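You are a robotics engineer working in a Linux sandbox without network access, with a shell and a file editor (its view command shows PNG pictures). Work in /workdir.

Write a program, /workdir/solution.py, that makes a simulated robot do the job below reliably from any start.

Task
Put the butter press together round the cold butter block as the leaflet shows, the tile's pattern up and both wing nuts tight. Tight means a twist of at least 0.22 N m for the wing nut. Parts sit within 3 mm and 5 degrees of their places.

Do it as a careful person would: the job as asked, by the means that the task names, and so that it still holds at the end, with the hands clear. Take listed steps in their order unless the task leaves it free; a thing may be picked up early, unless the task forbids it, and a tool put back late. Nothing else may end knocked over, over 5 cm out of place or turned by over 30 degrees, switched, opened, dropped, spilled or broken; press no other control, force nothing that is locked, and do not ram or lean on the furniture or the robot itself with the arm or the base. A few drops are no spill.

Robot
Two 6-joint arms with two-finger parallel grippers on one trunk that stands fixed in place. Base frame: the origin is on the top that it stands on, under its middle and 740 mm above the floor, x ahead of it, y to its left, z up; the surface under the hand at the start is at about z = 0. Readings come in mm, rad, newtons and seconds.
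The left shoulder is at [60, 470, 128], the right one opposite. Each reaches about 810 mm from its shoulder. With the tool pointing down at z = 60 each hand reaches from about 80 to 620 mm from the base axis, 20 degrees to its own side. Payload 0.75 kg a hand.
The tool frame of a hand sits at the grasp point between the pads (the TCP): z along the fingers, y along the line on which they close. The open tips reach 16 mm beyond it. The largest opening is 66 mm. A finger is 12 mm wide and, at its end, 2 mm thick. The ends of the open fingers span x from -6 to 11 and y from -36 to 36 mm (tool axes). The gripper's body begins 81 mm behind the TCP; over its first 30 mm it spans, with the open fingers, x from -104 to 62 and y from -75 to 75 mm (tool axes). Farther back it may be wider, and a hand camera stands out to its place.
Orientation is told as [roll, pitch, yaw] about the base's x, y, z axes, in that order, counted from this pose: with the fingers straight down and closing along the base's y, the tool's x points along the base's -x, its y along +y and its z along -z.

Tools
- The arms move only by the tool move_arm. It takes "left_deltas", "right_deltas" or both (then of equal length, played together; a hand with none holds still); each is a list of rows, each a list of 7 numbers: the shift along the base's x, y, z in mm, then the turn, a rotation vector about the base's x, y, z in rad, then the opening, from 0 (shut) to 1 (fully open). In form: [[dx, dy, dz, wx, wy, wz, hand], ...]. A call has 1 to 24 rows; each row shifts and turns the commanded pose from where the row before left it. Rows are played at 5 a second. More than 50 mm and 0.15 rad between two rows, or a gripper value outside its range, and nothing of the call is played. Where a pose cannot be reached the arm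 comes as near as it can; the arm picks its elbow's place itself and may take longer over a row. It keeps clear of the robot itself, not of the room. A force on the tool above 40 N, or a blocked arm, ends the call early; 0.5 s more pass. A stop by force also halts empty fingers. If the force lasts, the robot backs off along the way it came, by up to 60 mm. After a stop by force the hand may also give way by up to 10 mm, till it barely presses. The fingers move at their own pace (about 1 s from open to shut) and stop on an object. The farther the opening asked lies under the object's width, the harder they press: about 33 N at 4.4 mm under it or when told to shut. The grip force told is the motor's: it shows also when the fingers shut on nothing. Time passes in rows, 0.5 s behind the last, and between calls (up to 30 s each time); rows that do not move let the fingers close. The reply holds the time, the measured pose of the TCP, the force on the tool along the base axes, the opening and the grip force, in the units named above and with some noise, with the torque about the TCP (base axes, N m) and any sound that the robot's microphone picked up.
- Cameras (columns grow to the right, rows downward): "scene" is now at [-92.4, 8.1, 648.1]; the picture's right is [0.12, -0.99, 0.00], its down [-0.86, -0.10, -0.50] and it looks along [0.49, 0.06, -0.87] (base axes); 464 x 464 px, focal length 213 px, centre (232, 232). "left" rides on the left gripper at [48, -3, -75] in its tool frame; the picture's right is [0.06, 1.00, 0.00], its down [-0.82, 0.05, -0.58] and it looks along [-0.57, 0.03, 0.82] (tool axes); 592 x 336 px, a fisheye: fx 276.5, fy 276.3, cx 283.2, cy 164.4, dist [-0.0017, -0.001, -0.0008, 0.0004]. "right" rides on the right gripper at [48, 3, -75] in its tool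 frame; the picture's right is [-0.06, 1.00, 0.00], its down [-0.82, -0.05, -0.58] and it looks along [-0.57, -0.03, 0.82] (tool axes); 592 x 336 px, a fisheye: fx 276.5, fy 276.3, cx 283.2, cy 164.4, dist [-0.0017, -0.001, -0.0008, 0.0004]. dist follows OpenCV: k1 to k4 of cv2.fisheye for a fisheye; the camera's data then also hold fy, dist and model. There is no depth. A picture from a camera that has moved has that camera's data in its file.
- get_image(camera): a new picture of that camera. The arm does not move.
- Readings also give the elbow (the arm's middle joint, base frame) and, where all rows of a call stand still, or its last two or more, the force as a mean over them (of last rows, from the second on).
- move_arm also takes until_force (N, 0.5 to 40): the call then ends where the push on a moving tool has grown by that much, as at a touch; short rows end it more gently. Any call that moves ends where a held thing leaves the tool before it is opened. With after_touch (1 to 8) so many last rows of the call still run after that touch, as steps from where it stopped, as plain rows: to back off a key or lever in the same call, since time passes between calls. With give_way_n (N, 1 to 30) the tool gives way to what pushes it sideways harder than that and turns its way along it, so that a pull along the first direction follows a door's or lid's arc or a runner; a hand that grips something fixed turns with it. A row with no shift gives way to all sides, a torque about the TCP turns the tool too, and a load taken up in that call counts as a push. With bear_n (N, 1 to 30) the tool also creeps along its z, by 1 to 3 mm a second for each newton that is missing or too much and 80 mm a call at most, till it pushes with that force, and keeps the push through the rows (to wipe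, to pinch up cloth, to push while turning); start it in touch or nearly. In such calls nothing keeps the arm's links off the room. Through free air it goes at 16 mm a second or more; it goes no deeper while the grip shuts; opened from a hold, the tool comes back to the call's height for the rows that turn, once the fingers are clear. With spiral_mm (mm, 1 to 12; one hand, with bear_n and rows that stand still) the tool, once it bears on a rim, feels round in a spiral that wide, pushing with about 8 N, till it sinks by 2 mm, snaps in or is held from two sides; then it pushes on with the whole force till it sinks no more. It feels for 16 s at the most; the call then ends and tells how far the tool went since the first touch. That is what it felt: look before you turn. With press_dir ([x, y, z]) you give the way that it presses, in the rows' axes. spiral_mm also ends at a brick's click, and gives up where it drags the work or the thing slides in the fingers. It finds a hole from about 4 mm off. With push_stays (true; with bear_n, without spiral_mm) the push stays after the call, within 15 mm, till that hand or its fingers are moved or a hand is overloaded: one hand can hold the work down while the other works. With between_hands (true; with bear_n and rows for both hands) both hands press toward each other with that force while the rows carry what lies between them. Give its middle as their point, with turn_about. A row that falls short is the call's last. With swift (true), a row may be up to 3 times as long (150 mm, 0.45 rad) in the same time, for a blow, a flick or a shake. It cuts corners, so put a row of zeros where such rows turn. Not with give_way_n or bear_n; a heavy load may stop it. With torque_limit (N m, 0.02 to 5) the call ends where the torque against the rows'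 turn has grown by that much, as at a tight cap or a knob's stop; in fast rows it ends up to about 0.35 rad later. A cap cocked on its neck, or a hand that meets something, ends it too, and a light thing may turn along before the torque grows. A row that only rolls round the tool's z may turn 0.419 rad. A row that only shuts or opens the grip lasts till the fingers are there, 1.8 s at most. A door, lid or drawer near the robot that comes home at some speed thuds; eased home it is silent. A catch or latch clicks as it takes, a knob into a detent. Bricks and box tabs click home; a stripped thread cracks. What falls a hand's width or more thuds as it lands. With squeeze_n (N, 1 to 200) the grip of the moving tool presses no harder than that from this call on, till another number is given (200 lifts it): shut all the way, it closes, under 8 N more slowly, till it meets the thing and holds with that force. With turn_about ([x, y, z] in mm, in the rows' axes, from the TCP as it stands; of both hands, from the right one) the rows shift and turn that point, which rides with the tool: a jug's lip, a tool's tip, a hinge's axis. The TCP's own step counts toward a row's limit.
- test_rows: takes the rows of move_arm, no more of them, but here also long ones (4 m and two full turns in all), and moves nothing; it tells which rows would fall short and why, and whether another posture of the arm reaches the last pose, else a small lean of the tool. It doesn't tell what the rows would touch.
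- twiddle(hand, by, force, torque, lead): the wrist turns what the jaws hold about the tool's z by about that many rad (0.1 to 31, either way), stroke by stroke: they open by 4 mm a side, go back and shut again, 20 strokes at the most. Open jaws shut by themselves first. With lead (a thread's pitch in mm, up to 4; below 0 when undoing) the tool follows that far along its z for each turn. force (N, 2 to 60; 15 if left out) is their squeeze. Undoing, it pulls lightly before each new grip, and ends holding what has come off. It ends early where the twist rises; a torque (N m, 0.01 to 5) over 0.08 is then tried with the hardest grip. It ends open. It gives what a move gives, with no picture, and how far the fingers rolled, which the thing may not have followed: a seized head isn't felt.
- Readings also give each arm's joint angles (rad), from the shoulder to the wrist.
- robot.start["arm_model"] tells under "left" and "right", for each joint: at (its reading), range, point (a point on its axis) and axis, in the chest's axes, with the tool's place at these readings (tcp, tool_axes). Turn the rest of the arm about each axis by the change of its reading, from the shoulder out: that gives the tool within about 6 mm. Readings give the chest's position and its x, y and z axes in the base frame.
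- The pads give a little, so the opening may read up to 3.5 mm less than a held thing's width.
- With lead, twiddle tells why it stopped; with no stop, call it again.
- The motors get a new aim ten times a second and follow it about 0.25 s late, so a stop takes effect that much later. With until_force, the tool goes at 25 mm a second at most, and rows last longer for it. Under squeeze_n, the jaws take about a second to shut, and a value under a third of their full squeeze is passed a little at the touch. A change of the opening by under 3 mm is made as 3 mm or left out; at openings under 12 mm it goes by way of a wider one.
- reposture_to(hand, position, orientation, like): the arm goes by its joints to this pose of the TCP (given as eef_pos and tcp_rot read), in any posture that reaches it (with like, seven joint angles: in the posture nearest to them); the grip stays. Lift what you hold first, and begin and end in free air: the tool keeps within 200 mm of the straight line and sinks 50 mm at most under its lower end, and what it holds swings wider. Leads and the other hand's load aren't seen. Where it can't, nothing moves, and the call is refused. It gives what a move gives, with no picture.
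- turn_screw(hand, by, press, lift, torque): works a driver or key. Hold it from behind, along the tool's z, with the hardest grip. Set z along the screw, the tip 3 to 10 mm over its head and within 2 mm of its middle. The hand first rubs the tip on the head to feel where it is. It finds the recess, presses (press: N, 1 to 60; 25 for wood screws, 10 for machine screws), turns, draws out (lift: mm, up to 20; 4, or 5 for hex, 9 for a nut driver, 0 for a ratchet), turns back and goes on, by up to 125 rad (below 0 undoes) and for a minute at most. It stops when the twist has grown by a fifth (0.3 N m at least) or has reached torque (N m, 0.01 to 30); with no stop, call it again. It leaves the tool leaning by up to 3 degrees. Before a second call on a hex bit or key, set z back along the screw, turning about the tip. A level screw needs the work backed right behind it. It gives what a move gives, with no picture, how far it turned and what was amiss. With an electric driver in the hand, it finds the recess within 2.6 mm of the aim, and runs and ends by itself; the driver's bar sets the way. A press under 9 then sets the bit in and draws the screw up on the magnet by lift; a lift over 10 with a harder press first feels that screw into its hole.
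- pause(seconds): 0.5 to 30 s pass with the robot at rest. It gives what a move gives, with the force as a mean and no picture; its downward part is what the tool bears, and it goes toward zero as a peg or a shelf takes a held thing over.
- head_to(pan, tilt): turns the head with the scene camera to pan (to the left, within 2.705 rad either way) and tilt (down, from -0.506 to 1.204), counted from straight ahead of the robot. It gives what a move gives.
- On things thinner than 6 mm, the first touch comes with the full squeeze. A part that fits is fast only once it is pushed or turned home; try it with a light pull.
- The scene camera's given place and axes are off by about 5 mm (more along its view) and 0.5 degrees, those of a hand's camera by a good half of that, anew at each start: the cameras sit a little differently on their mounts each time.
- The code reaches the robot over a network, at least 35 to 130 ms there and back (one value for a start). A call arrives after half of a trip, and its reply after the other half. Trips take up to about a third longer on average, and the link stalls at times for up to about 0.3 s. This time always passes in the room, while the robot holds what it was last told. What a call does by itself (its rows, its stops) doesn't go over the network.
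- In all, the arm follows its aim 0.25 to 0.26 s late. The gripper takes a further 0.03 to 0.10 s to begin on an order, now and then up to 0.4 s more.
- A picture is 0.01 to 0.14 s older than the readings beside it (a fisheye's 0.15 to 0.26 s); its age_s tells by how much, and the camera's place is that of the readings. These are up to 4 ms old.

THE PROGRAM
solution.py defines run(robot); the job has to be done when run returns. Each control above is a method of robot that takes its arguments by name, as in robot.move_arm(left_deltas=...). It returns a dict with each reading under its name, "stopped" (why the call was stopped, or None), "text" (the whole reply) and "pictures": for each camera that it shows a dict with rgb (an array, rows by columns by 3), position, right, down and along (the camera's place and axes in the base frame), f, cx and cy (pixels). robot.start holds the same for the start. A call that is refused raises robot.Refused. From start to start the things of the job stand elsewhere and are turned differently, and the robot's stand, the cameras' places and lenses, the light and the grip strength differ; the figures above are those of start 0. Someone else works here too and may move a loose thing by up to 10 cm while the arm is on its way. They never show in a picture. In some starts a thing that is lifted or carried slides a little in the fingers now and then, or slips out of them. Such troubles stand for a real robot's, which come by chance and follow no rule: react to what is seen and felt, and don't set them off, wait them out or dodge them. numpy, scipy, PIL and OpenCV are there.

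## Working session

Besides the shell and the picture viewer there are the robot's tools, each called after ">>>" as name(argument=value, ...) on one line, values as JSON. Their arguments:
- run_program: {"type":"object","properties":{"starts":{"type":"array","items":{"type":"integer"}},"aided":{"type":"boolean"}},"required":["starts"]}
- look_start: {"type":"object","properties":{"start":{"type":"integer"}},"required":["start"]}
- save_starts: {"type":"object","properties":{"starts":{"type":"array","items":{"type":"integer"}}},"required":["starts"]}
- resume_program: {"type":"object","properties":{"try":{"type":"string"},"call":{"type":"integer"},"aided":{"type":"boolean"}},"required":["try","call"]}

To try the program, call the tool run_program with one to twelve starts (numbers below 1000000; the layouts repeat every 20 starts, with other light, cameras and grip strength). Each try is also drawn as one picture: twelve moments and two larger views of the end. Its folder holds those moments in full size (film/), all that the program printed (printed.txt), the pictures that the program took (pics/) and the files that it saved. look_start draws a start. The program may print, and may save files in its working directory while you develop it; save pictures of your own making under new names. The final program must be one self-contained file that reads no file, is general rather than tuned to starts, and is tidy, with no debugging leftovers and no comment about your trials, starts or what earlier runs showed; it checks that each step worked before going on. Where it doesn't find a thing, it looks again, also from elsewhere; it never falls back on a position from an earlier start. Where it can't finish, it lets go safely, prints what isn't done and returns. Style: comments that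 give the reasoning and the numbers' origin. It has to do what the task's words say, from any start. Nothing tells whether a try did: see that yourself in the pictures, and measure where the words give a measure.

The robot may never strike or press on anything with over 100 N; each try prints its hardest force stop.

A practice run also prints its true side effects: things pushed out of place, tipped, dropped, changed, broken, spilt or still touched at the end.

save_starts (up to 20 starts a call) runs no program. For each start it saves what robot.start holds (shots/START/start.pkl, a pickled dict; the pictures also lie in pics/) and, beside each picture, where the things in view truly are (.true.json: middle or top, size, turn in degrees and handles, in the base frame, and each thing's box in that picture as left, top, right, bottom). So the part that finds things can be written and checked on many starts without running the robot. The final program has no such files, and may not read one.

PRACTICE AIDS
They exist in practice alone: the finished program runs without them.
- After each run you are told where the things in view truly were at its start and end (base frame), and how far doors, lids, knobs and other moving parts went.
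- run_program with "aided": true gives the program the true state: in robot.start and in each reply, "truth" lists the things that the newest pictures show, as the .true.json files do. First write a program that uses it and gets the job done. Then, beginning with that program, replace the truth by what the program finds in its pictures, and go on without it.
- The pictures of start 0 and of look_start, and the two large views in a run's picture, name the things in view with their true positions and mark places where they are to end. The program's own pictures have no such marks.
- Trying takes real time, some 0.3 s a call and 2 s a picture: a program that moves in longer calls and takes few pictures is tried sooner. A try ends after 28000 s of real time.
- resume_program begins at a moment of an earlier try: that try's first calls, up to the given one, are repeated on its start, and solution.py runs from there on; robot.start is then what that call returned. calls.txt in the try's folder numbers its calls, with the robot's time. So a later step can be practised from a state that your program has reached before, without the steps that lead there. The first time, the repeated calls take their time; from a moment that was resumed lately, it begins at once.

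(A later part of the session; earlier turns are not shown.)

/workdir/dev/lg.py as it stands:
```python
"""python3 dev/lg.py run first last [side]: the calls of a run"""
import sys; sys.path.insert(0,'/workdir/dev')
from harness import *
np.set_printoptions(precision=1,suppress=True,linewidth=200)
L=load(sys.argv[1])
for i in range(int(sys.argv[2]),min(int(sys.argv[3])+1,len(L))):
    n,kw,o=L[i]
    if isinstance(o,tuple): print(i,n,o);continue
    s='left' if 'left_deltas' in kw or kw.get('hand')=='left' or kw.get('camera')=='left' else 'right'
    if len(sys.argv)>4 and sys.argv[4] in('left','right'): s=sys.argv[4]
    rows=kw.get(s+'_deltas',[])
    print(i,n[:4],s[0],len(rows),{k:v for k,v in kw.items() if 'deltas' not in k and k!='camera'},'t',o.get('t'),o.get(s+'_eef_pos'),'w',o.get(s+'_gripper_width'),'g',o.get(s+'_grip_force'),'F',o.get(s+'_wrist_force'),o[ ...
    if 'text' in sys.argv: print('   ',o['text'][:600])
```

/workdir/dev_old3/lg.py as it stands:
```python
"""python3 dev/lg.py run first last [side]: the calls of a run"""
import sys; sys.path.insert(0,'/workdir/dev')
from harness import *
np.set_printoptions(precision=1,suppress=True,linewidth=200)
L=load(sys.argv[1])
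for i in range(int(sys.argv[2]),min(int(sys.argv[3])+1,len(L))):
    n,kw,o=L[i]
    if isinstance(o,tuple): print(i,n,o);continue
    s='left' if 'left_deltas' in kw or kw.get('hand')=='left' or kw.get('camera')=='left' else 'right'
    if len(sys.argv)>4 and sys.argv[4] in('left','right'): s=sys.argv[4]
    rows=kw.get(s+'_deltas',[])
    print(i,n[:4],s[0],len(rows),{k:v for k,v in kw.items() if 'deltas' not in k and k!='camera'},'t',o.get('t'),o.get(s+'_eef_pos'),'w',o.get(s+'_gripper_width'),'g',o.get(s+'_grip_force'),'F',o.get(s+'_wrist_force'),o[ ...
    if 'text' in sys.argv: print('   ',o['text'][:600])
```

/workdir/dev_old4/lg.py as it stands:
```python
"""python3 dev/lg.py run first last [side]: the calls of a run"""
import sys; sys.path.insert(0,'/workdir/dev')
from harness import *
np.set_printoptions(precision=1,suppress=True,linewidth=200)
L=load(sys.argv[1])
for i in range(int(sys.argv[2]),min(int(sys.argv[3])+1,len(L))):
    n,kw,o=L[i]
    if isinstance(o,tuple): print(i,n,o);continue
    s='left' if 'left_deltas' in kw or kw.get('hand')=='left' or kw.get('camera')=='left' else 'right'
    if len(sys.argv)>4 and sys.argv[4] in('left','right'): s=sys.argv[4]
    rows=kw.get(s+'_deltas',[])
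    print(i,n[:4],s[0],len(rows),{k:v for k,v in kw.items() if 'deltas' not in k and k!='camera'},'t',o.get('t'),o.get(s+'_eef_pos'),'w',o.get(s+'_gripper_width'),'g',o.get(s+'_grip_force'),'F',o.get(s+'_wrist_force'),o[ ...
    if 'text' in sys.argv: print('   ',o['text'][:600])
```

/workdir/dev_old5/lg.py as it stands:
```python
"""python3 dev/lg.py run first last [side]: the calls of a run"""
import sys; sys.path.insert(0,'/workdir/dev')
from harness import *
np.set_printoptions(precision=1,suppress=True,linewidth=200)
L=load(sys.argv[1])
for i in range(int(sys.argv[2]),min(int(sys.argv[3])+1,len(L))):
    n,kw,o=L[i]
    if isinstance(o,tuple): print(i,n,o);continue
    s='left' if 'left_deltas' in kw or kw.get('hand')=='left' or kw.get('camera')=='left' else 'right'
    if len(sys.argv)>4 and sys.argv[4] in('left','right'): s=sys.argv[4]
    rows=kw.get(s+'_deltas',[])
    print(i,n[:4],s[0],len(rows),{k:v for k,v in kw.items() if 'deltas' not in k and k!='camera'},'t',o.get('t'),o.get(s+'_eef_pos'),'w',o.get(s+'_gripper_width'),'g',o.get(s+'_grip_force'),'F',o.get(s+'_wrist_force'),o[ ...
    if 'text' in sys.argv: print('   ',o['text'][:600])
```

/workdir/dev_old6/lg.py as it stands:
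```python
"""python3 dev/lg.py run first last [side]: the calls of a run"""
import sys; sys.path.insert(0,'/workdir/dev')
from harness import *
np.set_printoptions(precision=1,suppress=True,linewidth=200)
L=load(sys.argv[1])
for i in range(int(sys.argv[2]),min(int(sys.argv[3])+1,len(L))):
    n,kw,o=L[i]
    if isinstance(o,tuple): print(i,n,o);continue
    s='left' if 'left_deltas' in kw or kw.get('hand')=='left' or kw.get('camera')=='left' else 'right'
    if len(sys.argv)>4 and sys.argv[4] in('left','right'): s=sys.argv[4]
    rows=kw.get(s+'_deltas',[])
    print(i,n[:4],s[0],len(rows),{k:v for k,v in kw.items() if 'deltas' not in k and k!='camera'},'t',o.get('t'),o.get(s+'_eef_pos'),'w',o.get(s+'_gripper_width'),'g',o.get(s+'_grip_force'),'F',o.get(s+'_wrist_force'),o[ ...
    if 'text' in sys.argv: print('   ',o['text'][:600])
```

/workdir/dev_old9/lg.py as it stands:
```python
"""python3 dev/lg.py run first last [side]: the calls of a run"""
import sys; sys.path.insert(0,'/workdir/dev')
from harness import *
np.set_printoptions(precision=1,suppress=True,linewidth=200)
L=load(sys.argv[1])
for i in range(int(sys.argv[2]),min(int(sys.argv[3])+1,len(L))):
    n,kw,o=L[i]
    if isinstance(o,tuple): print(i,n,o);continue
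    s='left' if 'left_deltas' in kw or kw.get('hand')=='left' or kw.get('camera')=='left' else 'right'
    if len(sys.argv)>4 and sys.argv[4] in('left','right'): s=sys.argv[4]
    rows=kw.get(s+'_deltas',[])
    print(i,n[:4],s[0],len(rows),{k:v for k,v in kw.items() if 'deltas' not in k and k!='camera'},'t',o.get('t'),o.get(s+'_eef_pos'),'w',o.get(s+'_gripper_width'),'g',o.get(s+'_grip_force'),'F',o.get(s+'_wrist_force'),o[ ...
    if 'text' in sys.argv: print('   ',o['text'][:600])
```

```bash
cd /workdir; f=runs/050_start154/out.txt; grep -v found $f | sed -n 3,45p | cut -c1-170; python3 dev/lg.py 050_start154 50 58 left | cut -c1-250
```

```text
leaflet 0.87 [ -2.8  -0.4  42.4 518.6  -7.9   0.2] base [  0.    0.  102.5 321.7  62.4  -0.7] [  7.   2.  -1. -19.   7.  68.] [-16.   7.  -6.  44.  11.  29.]
slide 1053.17 -> 5.59 0.0 [   0.    0. -300.  220.   20.    0.]
 plan 3.67 11 left 0.52 0.72 [0.   0.   2.75 0.  ]
 at grip [-1.2  1.   2.7 -0.3  0.6  0.2] [-0.2 -0.3  7.2]
   step [-2.5 -3.6 35.8 10.2  3.5 -1. ] [0.   0.   3.88 0.  ] 55.1 [ 5.5 -5.5  2.1]
   step [ 0.5 -9.  56.  20.6  7.6 -1. ] [-5.85 -2.57  4.72 -0.02] 55.4 [12.  -9.2 -0.9]
   step [ 17.  -20.   40.4  23.8  13.   -0.3] [-17.91  -7.39   4.36  -0.06] 56.0 [15.5 -2.1 -0.9]
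   step [ 34.3 -24.8  47.7  24.3  16.6   0.2] [-31.84 -14.53   3.42  -0.08] 56.3 [15.2  3.2  2.3]
  ! 55 stopped in row 5 (left hand): the arm was blocked; the commanded pose is now the measured  70.29
Trouble: stopped in row 5 (left hand): the arm was blocked; the commanded pose is now the measured one.
slide 712.3 -> 5.59 0.0 [   0.    0. -300.  220.   20.    0.]
 plan 3.0 9 left 0.51 0.72 [0.01 0.03 2.95 0.  ]
 at grip [ 0.3  1.5  0.4 -0.7  0.7  0.4] [-0.3  0.5  6.3]
   step [-3.1  0.4 54.8 10.1  3.  -0.9] [0.   0.   2.52 0.  ] 55.1 [ 3.7 -4.8  1.5]
   step [ 0.7 -9.4 49.8 20.   7.7 -0.9] [-6.06 -1.83  3.12 -0.03] 56.3 [12.3 -9.9 -0.1]
   step [ 13.7 -21.   44.8  23.5  14.1  -0.3] [-18.2   -5.44   3.08  -0.06] 57.4 [15.5 -4.9 -0.4]
   step [ 35.5 -20.5  40.2  19.9  17.5   0.4] [-32.87 -11.42   2.5   -0.09] 58.3 [16.4  1.3  4.9]
   step [ 52.9 -12.8  15.   10.5  13.    0.7] [-46.17 -18.31   2.64  -0.11] 60.3 [14.  10.   7.7]
   step [56.9 -9.3 -3.7  0.2  4.   0.9] [-53.81 -22.86   3.25  -0.12] 61.2 [10.8 17.2  8.3]
   step [59.2 -9.2 -1.9 -0.4  1.8  0.9] [-54.   -23.85   3.85  -0.12] 61.2 [ 9.9 13.5  4.7]
   step [58.8 -9.8  1.3  1.1  1.4  1. ] [-53.44 -23.67   2.98  -0.12] 61.5 [ 9.6 19.2  6.2]
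   step [58.7 -9.9  1.3  0.7  1.   1. ] [-53.7  -22.99   2.5   -0.12] 61.2 [12.4 14.1  7.9]
   step [58.7 -9.9  1.3  0.7  1.   1. ] [-53.65 -22.13   2.69  -0.12] 61.2 [13.1  9.9  5.9]
   step [58.7 -9.9  1.3  0.7  1.   1. ] [-53.61 -21.27   2.09  -0.12] 61.2 [12.7  5.6  8.2]
 dragged [ 0.   0.   1.1  0.4 -1.4  1. ] [-53.56 -20.4    2.09  -0.12] [12.7  5.6  8.2] 61.2
  base left 0.78 [ -0.1   1.  290.3  31.8  11.9  -0.4]
 base now [ -1.2   1.   -9.2 254.   20.9  -1.4] [([258.0, 21.0, 68.0], 180.0)]
slide 125.91 -> 5.59 0.0 [   0.    0. -300.  220.   20.    0.]
 plan 1.85 5 left 0.55 0.72 [0.18 0.19 4.49 2.55]
 at grip [ 1.6 -2.9 -3.5 -0.8  1.   0.6] [-0.8  0.1  5.3]
   step [ 2.9  3.3 50.1  6.7  7.8 -0.9] [0.   0.   2.76 0.  ] 55.4 [-1.1  5.4  0.7]
   step [37.8  6.9 55.8 15.2 18.4 -0. ] [-4.47 -4.29  3.04 -0.03] 56.3 [-2.1 19.5  6.5]
   step [41.   3.1 62.4 23.8 14.3  0.2] [-15.25 -12.9    4.69  -0.06] 57.7 [8.3 4.8 7. ]
   step [ 43.1 -19.   22.9  20.3   7.3   0.7] [-30.97 -17.09   6.15  -0.1 ] 59.7 [15.4 -4.5  1.1]
   step [ 44.8 -17.2   5.1  12.2   4.7   0.7] [-43.2  -16.84   4.25  -0.11] 60.0 [16.6 -2.9  2.5]
   step [ 42.5 -17.5   4.5   6.9   3.1   0.6] [-50.34 -16.46   2.89  -0.12] 59.7 [17.3 -2.1  4.3]
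   step [ 42.5 -21.6   4.4   6.2   3.    0.5] [-54.14 -16.15   2.43  -0.12] 59.7 [18.9 -2.6  4.5]
 dragged [0.  0.  3.9 5.3 1.3 0.5] [-57.4  -15.93   2.43  -0.12] [18.9 -2.6  4.5] 59.7
  base left 0.77 [ -0.1   0.5 238.1  19.9   6.8  -0.2]
 base now [ -1.9   0.7 -58.4 246.8  20.3  -0.9] [([250.0, 20.0, 68.0], 177.0)]
slide 89.69 -> 5.59 0.0 [   0.    0. -300.  220.   20.    0.]
 plan 1.72 5 left 0.53 0.72 [0.05 0.05 5.96 3.77]
 at grip [-0.6  1.4  5.9 -0.1 -0.2 -0.3] [-0.4 -0.4  5.8]
50 move l 6 {'squeeze_n': 200} t 124.8 [322.3, 63.1, 39.8] w 55.1 g 23.6 F [0.2, -3.6, 9.7]  
51 move l 3 {} t 126.0 [322.1, 63.1, 39.9] w 55.1 g 24.0 F [5.5, -5.5, 2.1]  
52 move l 4 {} t 127.4 [321.8, 62.8, 39.9] w 55.4 g 24.2 F [12.0, -9.2, -0.9]  
53 move l 5 {} t 129.0 [314.2, 62.7, 40.4] w 56.0 g 23.9 F [15.5, -2.1, -0.9]  
54 move l 5 {} t 130.6 [304.4, 60.6, 40.8] w 56.3 g 23.8 F [15.2, 3.2, 2.3]  
55 move l 5 {} t 132.4 [285.7, 52.0, 41.1] w 56.8 g 23.7 F [-0.5, -2.1, 3.2] stopped in row 5 (left hand): the arm was blocked; the commanded pose is now the measured one 
56 move l 0 {} t 133.8 [285.7, 52.0, 41.1] w 56.8 g 24.2 F [-0.4, -2.2, 1.4]  
57 move l 4 {} t 135.4 [286.6, 51.8, 41.3] w 66.1 g 0.1 F [0.7, -2.2, -0.2]  
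58 move l 14 {} t 138.8 [288.2, 50.7, 123.8] w 66.1 g 0.0 F [0.7, -0.2, -2.7]  
```

```bash
cd /workdir; f=runs/050_start176/out.txt; n=$(grep -n "  ! 654" $f | cut -d: -f1); sed -n "$((n-8)),$((n+14))p" $f | cut -c1-170; echo; n=$(grep -n "butter is not where" $f | cut -d: -f1); sed -n "$((n-4)),$((n+8))p" $f | cut -c1-170; echo; f=runs/050_start209/out.txt;  n=$(grep -n "did not close" $f | cut -d: -f1); sed -n "$((n-6)),$((n+16))p" $f | cut -c1-170; grep -A22 "^start 203" /dev/null; grep -o "butter press base middle[^;]*" runs/046_start203/*.txt | tail -2
```

```text
   29.0(1.2,1.4) 22.1(1.2,-0.8) d21.1 h18.4/3 h14.5/4 h13.0/3 h11.1/3 h9.6/3 h8.1/3 h7.3/4
 -> [ -7.5 -38.1 -27.9   1.7   0.6   7.2]
 held 0.71 0.5 [-0.3 50.4  0.  -0.6 -0.   0.8]
 sits 0.78 0.88 [  7.9 -21.3   0.    0.1   0.5   0.8] T[2,-3,-0|z112 y172 t0]
== wing nut [-100.    0.] call 645 t 1270.8
 seen 0.64 [-0. -2.  1.] slope 2.09 T[-8,-7,1|z8 y-32 t120]
 grips inf 7.81 44.0 False
 near 0.69 [ 1.19 -0.3   0.67]
  ! 654 stopped in row 5 (right hand): the force on the tool changed by as much as was asked; the  8.45
Trouble: stopped in row 5 (right hand): the force on the tool changed by as much as was asked; the commanded pose now lies on the row's line, as far along as the tool got
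== wing nut [-100.    0.] call 660 t 1307.5
 seen 0.66 [-1. -0. -1.] slope 2.06 T[-7,-7,1|z8 y-32 t117]
 grips inf 8.38 44.0 False
 near 0.68 [ 1.17 -1.17  0.81]
 shut 42.7 [  2.2 -22.1   7.2  -7.8  -1.2  -3.3] [-1.9 -0.5  7.8]
 in hand 0.68 [  3.3   8.3 -18.5  -0.2   0.2  -1. ]
 lay 4.78 [ 340. -260.    8.] slope 0.49 lean -0.76
 seen 0.64 [-5.  7. -3.] slope 0.01 T[-3,-3,-1|z21 y42 t0]
 grips 0.0 inf 0 False
 near 0.65 [-0.02 -0.34  0.48]
 shut 16.7 [-1.2  1.2  2.3  0.4  0.   0. ] [1.4 0.  5.2]
 held 0.61 0.75 [-8.7 88.9 -5.6  0.9 -0.  -1.7]
 hover 0 [199.8  -1.3  -0.8  -0.5  -2.5  16.6]

 held 0.84 0.77 [-3.9 13.3 12.4  0.2 -0.1  0. ]
 sits 0.89 0.89 [-7.6 -5.3 -2.4 -0.8 -0.6  0.4] T[3,-1,-0|z32 y164 t0]
== butter [0. 0.] call 141 t 298.4
 seen 0.2 [-1. -1.  7.] slope 1.51 T[-4,-0,7|z17 y140 t0]
Trouble: the butter is not where it was.
== butter [0. 0.] call 157 t 340.3
 suspect butter 0.69 0.63 [ 100. -292.   17.] 0.1 T[-5,0,-0|z17 y140 t0]
 seen 0.6 [ 1.  3. -2.] slope 0.05 T[-5,3,-2|z17 y140 t0]
  base left 0.84 [-0.1 -6.1 -0.3  3.5 -1.7 -0.9]
 seen 0.71 [ 0. -1.  0.] slope 0.04 T[-4,3,-2|z17 y140 t0]
 grips 1.49 inf 0 False
 near 0.85 [-1.85  0.7   1.51]
 shut 45.4 [-1.6  4.   0.9 -0.7 -0.   0.1] [ 1.4 -0.6  5.4]

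 sits 0.73 1.0 [-12.   -4.8  22.7   0.4   0.1   0.8] T[0,3,-3|z138 y74 t0]
== wing nut [100.   0.] call 574 t 1176.7
 seen 0.67 [0. 1. 3.] slope 2.07 T[2,2,-0|z8 y116 t117]
 grips inf 10.18 44.0 False
 near 0.7 [-0.35 -0.59  0.48]
 shut 17.9 [ 1.5 -4.9  3.7 -1.6  0.9 -7.2] [ 1.7  1.4 11.7]
Trouble: the fingers did not close on the wing nut.
== wing nut [100.   0.] call 591 t 1217.8
 seen 0.41 [  2.   4. -10.] slope 2.88 T[-1,-8,-11|z9 y167 t90]
Trouble: the wing nut is not where it was.
== wing nut [100.   0.] call 601 t 1245.5
 suspect wing nut 0.73 0.47 [ 532. -391.    8.] 1.58 T[1,1,-1|z9 y167 t90]
 seen 0.71 [ 1. -0.  2.] slope 1.55 T[2,1,1|z9 y167 t90]
 seen 0.65 [-1.  0. -1.] slope 1.55 T[1,1,-1|z9 y167 t90]
 grips inf 10.15 12.0 False
 near 0.78 [ 0.51 -0.43 -0.47]
 shut 14.1 [-2.7  3.3  4.7  0.1  1.  -0.6] [-0.1 -1.2  5.3]
 in hand 0.69 [120.7 102.8 -16.2  -3.2   4.    0.9]
 lay 12.07 [ 340. -260.    8.] slope 1.72 lean 0.0
 seen 0.66 [-1.  4. -2.] slope 1.56 T[2,2,-0|z17 y-124 t90]
 grips inf 7.7 44.0 True
 near 0.67 [-0.77 -0.37 -0.26]
 shut 42.9 [-0.4 -5.7  0.7  0.5  0.   0.4] [0.1 3.3 2. ]
```

```bash
cd /workdir; ls dev v runs | head -150; wc -l dev/p*.py
```

```text
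dev:
__pycache__
aid.py
bench.py
bt.py
build.py
bun.py
dlib.py
dv.py
e60.py
e61.py
e62.py
ed.py
ex.py
fit0.py
harness.py
head.txt
lg.py
mock.py
mv.py
ns.py
ns2.py
p1_arm.py
p2_vision.py
p3_parts.py
p4_hand.py
p5_table.py
p6_job.py
pv.py
sc.py
sd.py
sl.py
slide.py
sp.py
st.py
stress.py
sv.py
t1.py
t10.py
t11.py
t12.py
t13.py
t14.py
t15.py
t16.py
t17.py
t18.py
t19.py
t2.py
t20.py
t21.py
t22.py
t23.py
t24.py
t25.py
t26.py
t27.py
t28.py
t29.py
t3.py
t30.py
t31.py
t32.py
t33.py
t34.py
t35.py
t36.py
t37.py
t38.py
t39.py
t4.py
t40.py
t41.py
t42.py
t43.py
t44.py
t45.py
t46.py
t47.py
t48.py
t49.py
t5.py
t50.py
t51.py
t52.py
t53.py
t54.py
t6.py
t60.py
t61.py
t62.py
t63.py
t64.py
t65.py
t66.py
t67.py
t68.py
t69.py
t7.py
t70.py
t71.py
t72.py
t73.py
t74.py
t75.py
t76.py
t77.py
t78.py
t79.py
t8.py
t80.py
t9.py
tx.py
vis0.py

runs:
002_start0
003_start2
004_start0
005_start0
006_start4
007_start24
007_start4
008_start21
008_start25
008_start26
008_start27
008_start29
008_start30
008_start33
008_start35
008_start36
008_start38
009_start2
009_start33
010_start2
011_start2
012_start2
013_start2
014_start2
015_start11
015_start17
015_start6
016_start11
016_start17
016_start6
017_start11
017_start17
018_start17
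019_start17
   248 dev/p1_arm.py
   340 dev/p2_vision.py
   223 dev/p3_parts.py
   196 dev/p4_hand.py
   393 dev/p5_table.py
   687 dev/p6_job.py
     6 dev/pv.py
  2093 total
```

```bash
cd /workdir/dev; cat p1_arm.py
```

```text
from collections import namedtuple
from copy import copy
from dataclasses import dataclass
from functools import lru_cache
from itertools import product

import cv2
import numpy as np
from scipy.optimize import least_squares
from scipy.spatial import ConvexHull, KDTree
from scipy.spatial.transform import Rotation
np.set_printoptions(precision=2, suppress=True, linewidth=170)  # DEV
def mm(p): return (six(p) * [1e3, 1e3, 1e3, 1, 1, 1]).round(1)  # DEV
def log(*a): print(*[round(float(x), 2) if isinstance(x, (float, np.floating)) else x for x in a])  # DEV
class DEV: draw = save = truth = butter = staticmethod(lambda *a: None)  # DEV


class Mishap(Exception):
    """A step did not go as planned. It may be tried again."""


class Slip(Mishap):
    """The robot has felt something leave its fingers."""


# ---------------------------------------------------------------------------
# Poses: 4 x 4 matrices, in mm and rad
# ---------------------------------------------------------------------------


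def pose(rotation=np.eye(3), place=(0, 0, 0)):
    result = np.eye(4)
    result[:3, :3], result[:3, 3] = rotation, place
    return result


def shift(x=0, y=0, z=0):
    return pose(place=(x, y, z))


def turn(x=0, y=0, z=0):
    """The turn by a rotation vector."""
    return pose(cv2.Rodrigues(np.array([x, y, z], float))[0])


def nudge(step):
    """The pose for six numbers: a rotation vector and a shift."""
    return shift(*step[3:]) @ turn(*step[:3])


def six(p):
    """The inverse of nudge."""
    return np.r_[Rotation.from_matrix(p[:3, :3]).as_rotvec(), p[:3, 3]]


def inv(p):
    return pose(p[:3, :3].T, -p[:3, :3].T @ p[:3, 3])


def apply(p, points):
    return np.asarray(points, float) @ p[:3, :3].T + p[:3, 3]


def heading(p):
    return np.arctan2(p[1, 0], p[0, 0])


def flat(p):
    """A pose, set level on the table."""
    return shift(*p[:2, 3]) @ turn(z=heading(p))


def slope(p):
    """The angle between a pose's z and the vertical."""
    return np.arccos(np.clip(p[2, 2], -1, 1))


def distance(a, b):
    return np.linalg.norm(a[:3, 3] - b[:3, 3])


def between(a, b, share):
    step = six(inv(a) @ b)
    return a @ nudge(share * step)


def ring(count, span=2 * np.pi):
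    """Turns about z, spread evenly."""
    return [turn(z=span * i / count) for i in range(count)]


def pointing_down(yaw=0, lean=0):
    """The tool's turn when it faces along yaw, its fingers leaning ahead."""
    return turn(z=yaw) @ turn(y=np.pi - lean)


# ---------------------------------------------------------------------------
# The arms
# ---------------------------------------------------------------------------

# Link lengths and joint ranges as in robot.start["arm_model"]. Here the
# shoulder and elbow angles count from the upright and the straight arm.
UPPER_ARM, FOREARM, WRIST_TO_TCP = 305.9, 300.0, 200.0
JOINT_LOW = np.array([-3.0, -1.55, 0.22, -2.0, 0.25, -2.98])
JOINT_HIGH = np.array([3.0, 1.38, 2.85, 2.0, 2.12, 2.98])
FULL_OPENING = 66.0
# A joint stays where it is while its command is within about 0.01 rad (the
# shoulder) or 0.006 rad (the others). These steps cross that band both ways.
TAKE_UP = np.array([0.020, 0.030, 0.016, 0.020, 0.020, 0.025])


class Arm:
    """One arm. Poses given to it and by it are true ones, as far as its joint
    offsets are known; `aim` is the command, in the robot's own terms."""

    def __init__(self, robot, side, readings):
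        self.robot, self.side, self.readings = robot, side, readings
        model = robot.start["arm_model"][side]
        self.shoulder = np.add(model["point"][1], robot.start["chest position"])
        self.offsets = np.zeros(6)
        self.aim = self.sent = self.read()
        self.opening = FULL_OPENING

    def forward(self, q):
        upper = turn(z=q[0]) @ turn(y=q[1])
        fore = upper @ turn(y=q[2])
        tool = fore @ turn(z=q[3]) @ turn(y=q[4]) @ turn(z=q[5])
        tool[:3, 3] = (self.shoulder + UPPER_ARM * upper[:3, 2]
                       + FOREARM * fore[:3, 2] + WRIST_TO_TCP * tool[:3, 2])
        return tool

    def stretch(self, tool):
        """The distance from the shoulder to the wrist."""
        return np.linalg.norm(apply(tool, (0, 0, -WRIST_TO_TCP)) - self.shoulder)

    def joints(self, tool):
        """Joint angles for a pose; out of reach, those of the straight arm."""
        x, y, z = apply(tool, (0, 0, -WRIST_TO_TCP)) - self.shoulder
        cosine = (x * x + y * y + z * z - UPPER_ARM ** 2 - FOREARM ** 2) / (2 * UPPER_ARM * FOREARM)
        elbow = np.arccos(np.clip(cosine, -1, 1))
        swing = np.arctan2(y, x)
        lift = np.arctan2(np.hypot(x, y), z) - np.arctan2(
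            FOREARM * np.sin(elbow), UPPER_ARM + FOREARM * np.cos(elbow))
        wrist = (turn(z=swing) @ turn(y=lift + elbow))[:3, :3].T @ tool[:3, :3]
        return np.array([swing, lift, elbow, np.arctan2(wrist[1, 2], wrist[0, 2]),
                         np.arccos(np.clip(wrist[2, 2], -1, 1)), np.arctan2(wrist[2, 1], -wrist[2, 0])])

    def reaches(self, tool):
        q = self.joints(tool) - self.offsets
        return bool(np.all(q > JOINT_LOW) and np.all(q < JOINT_HIGH))

    def read(self):
        roll_pitch_yaw = self.readings[self.side + "_tcp_rot"]
        return pose(Rotation.from_euler("xyz", roll_pitch_yaw).as_matrix(),
                    self.readings[self.side + "_eef_pos"]) @ pointing_down()

    def true(self, read):
        return self.forward(self.joints(read) + self.offsets)

    def command(self, tool):
        return self.forward(self.joints(tool) - self.offsets)

    @property
    def tool(self):
        return self.true(self.read())

    @property
    def wrist(self):
        return self.joints(self.tool)[5]

    @property
    def width(self):
        return self.readings[self.side + "_gripper_width"]

    @property
    def force(self):
        return np.array(self.readings[self.side + "_wrist_force"])

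    @property
    def twist(self):
        """The torque against a clockwise turn, seen from above."""
        return self.readings[self.side + "_torque"][2]

    def send(self, steps, opening, **options):
        """Plays rows of six numbers. Tells whether a torque limit ended them;
        any other stop is a mishap."""
        if opening is not None:
            self.opening = float(np.clip(opening, 0, FULL_OPENING))
        for first in range(0, len(steps), 24):
            rows = [[*map(float, step), self.opening / FULL_OPENING] for step in steps[first:first + 24]]
            try:
                self.readings.update(self.robot.move_arm(**{self.side + "_deltas": rows}, **options))
            except self.robot.Refused as refusal:
                self.readings["stopped"] = str(refusal)
            for row in rows:
                self.sent = turn(*row[3:6]) @ self.sent
            stopped = self.readings["stopped"] or ""
            if stopped or "out of reach" in self.readings["text"]:
                # Either way the robot's command is no longer the one sent.
                short, self.aim, self.sent = distance(self.aim, self.read()), self.read(), self.read()
                log("  !", self.robot.n, stopped[:90], short)
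                if "torque grew" in stopped:
                    return True
                if stopped or short > 25:
                    raise (Slip if "left the tool" in stopped else Mishap)(stopped or "a place is out of reach")
                break
        return False

    def play(self, aims, opening=None, still=0, pace=40.0, **options):
        """Runs through commanded poses, at most `pace` mm a row, and then
        stands still for some rows."""
        steps = []
        for aim in aims:
            spin = six(aim @ inv(self.aim))[:3]
            count = int(max(distance(aim, self.aim) / pace, np.linalg.norm(spin) / 0.14)) + 1
            steps += [np.r_[aim[:3, 3] - self.aim[:3, 3], spin] / count] * count
            self.aim = aim
        return self.send(steps + [np.zeros(6)] * still, opening, **options)

    def roll(self, angle, pace, opening=None, sink=0.0, still=0, **options):
        """Turns the last joint alone, at most `pace` rad a row."""
        count = int(abs(angle) / pace) + 1
        self.aim = shift(z=-sink) @ self.aim @ turn(z=angle)
        steps = [np.r_[0, 0, -sink, angle * self.sent[:3, 2]] / count] * count
        return self.send(steps + [np.zeros(6)] * still, opening, **options)

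    def fold(self):
        """Draws in an arm that is within 20 mm of being straight. Rows may
        find no way to bend it from there, so it goes by its joints."""
        start = self.read()
        if self.stretch(start) > UPPER_ARM + FOREARM - 20:
            goal = shift(*0.15 * (self.shoulder - start[:3, 3])[:2], 30) @ start
            angles = Rotation.from_matrix((goal @ inv(pointing_down()))[:3, :3]).as_euler("xyz")
            try:
                self.readings.update(self.robot.reposture_to(
                    hand=self.side, position=goal[:3, 3].tolist(), orientation=angles.tolist(),
                    like=self.readings[self.side + "_joint angles"]))
            except self.robot.Refused as refusal:
                raise Mishap(str(refusal))
            self.aim = self.sent = self.read() if self.readings["stopped"] else goal
            log(" fold", mm(inv(goal) @ self.read()), self.readings[self.side + "_joint angles"], self.readings["stopped"])

    def swing(self, start, goal):
        """Poses from one to another with all joints moving evenly, which
        stays within reach and within the joints' ranges."""
        a, b = self.joints(start), self.joints(goal)
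        count = int(np.max(np.abs(b - a) / [0.06, 0.06, 0.08, 0.12, 0.12, 0.12])) + 1
        return [self.forward(a + (b - a) * (i + 1) / count) for i in range(count)]
```

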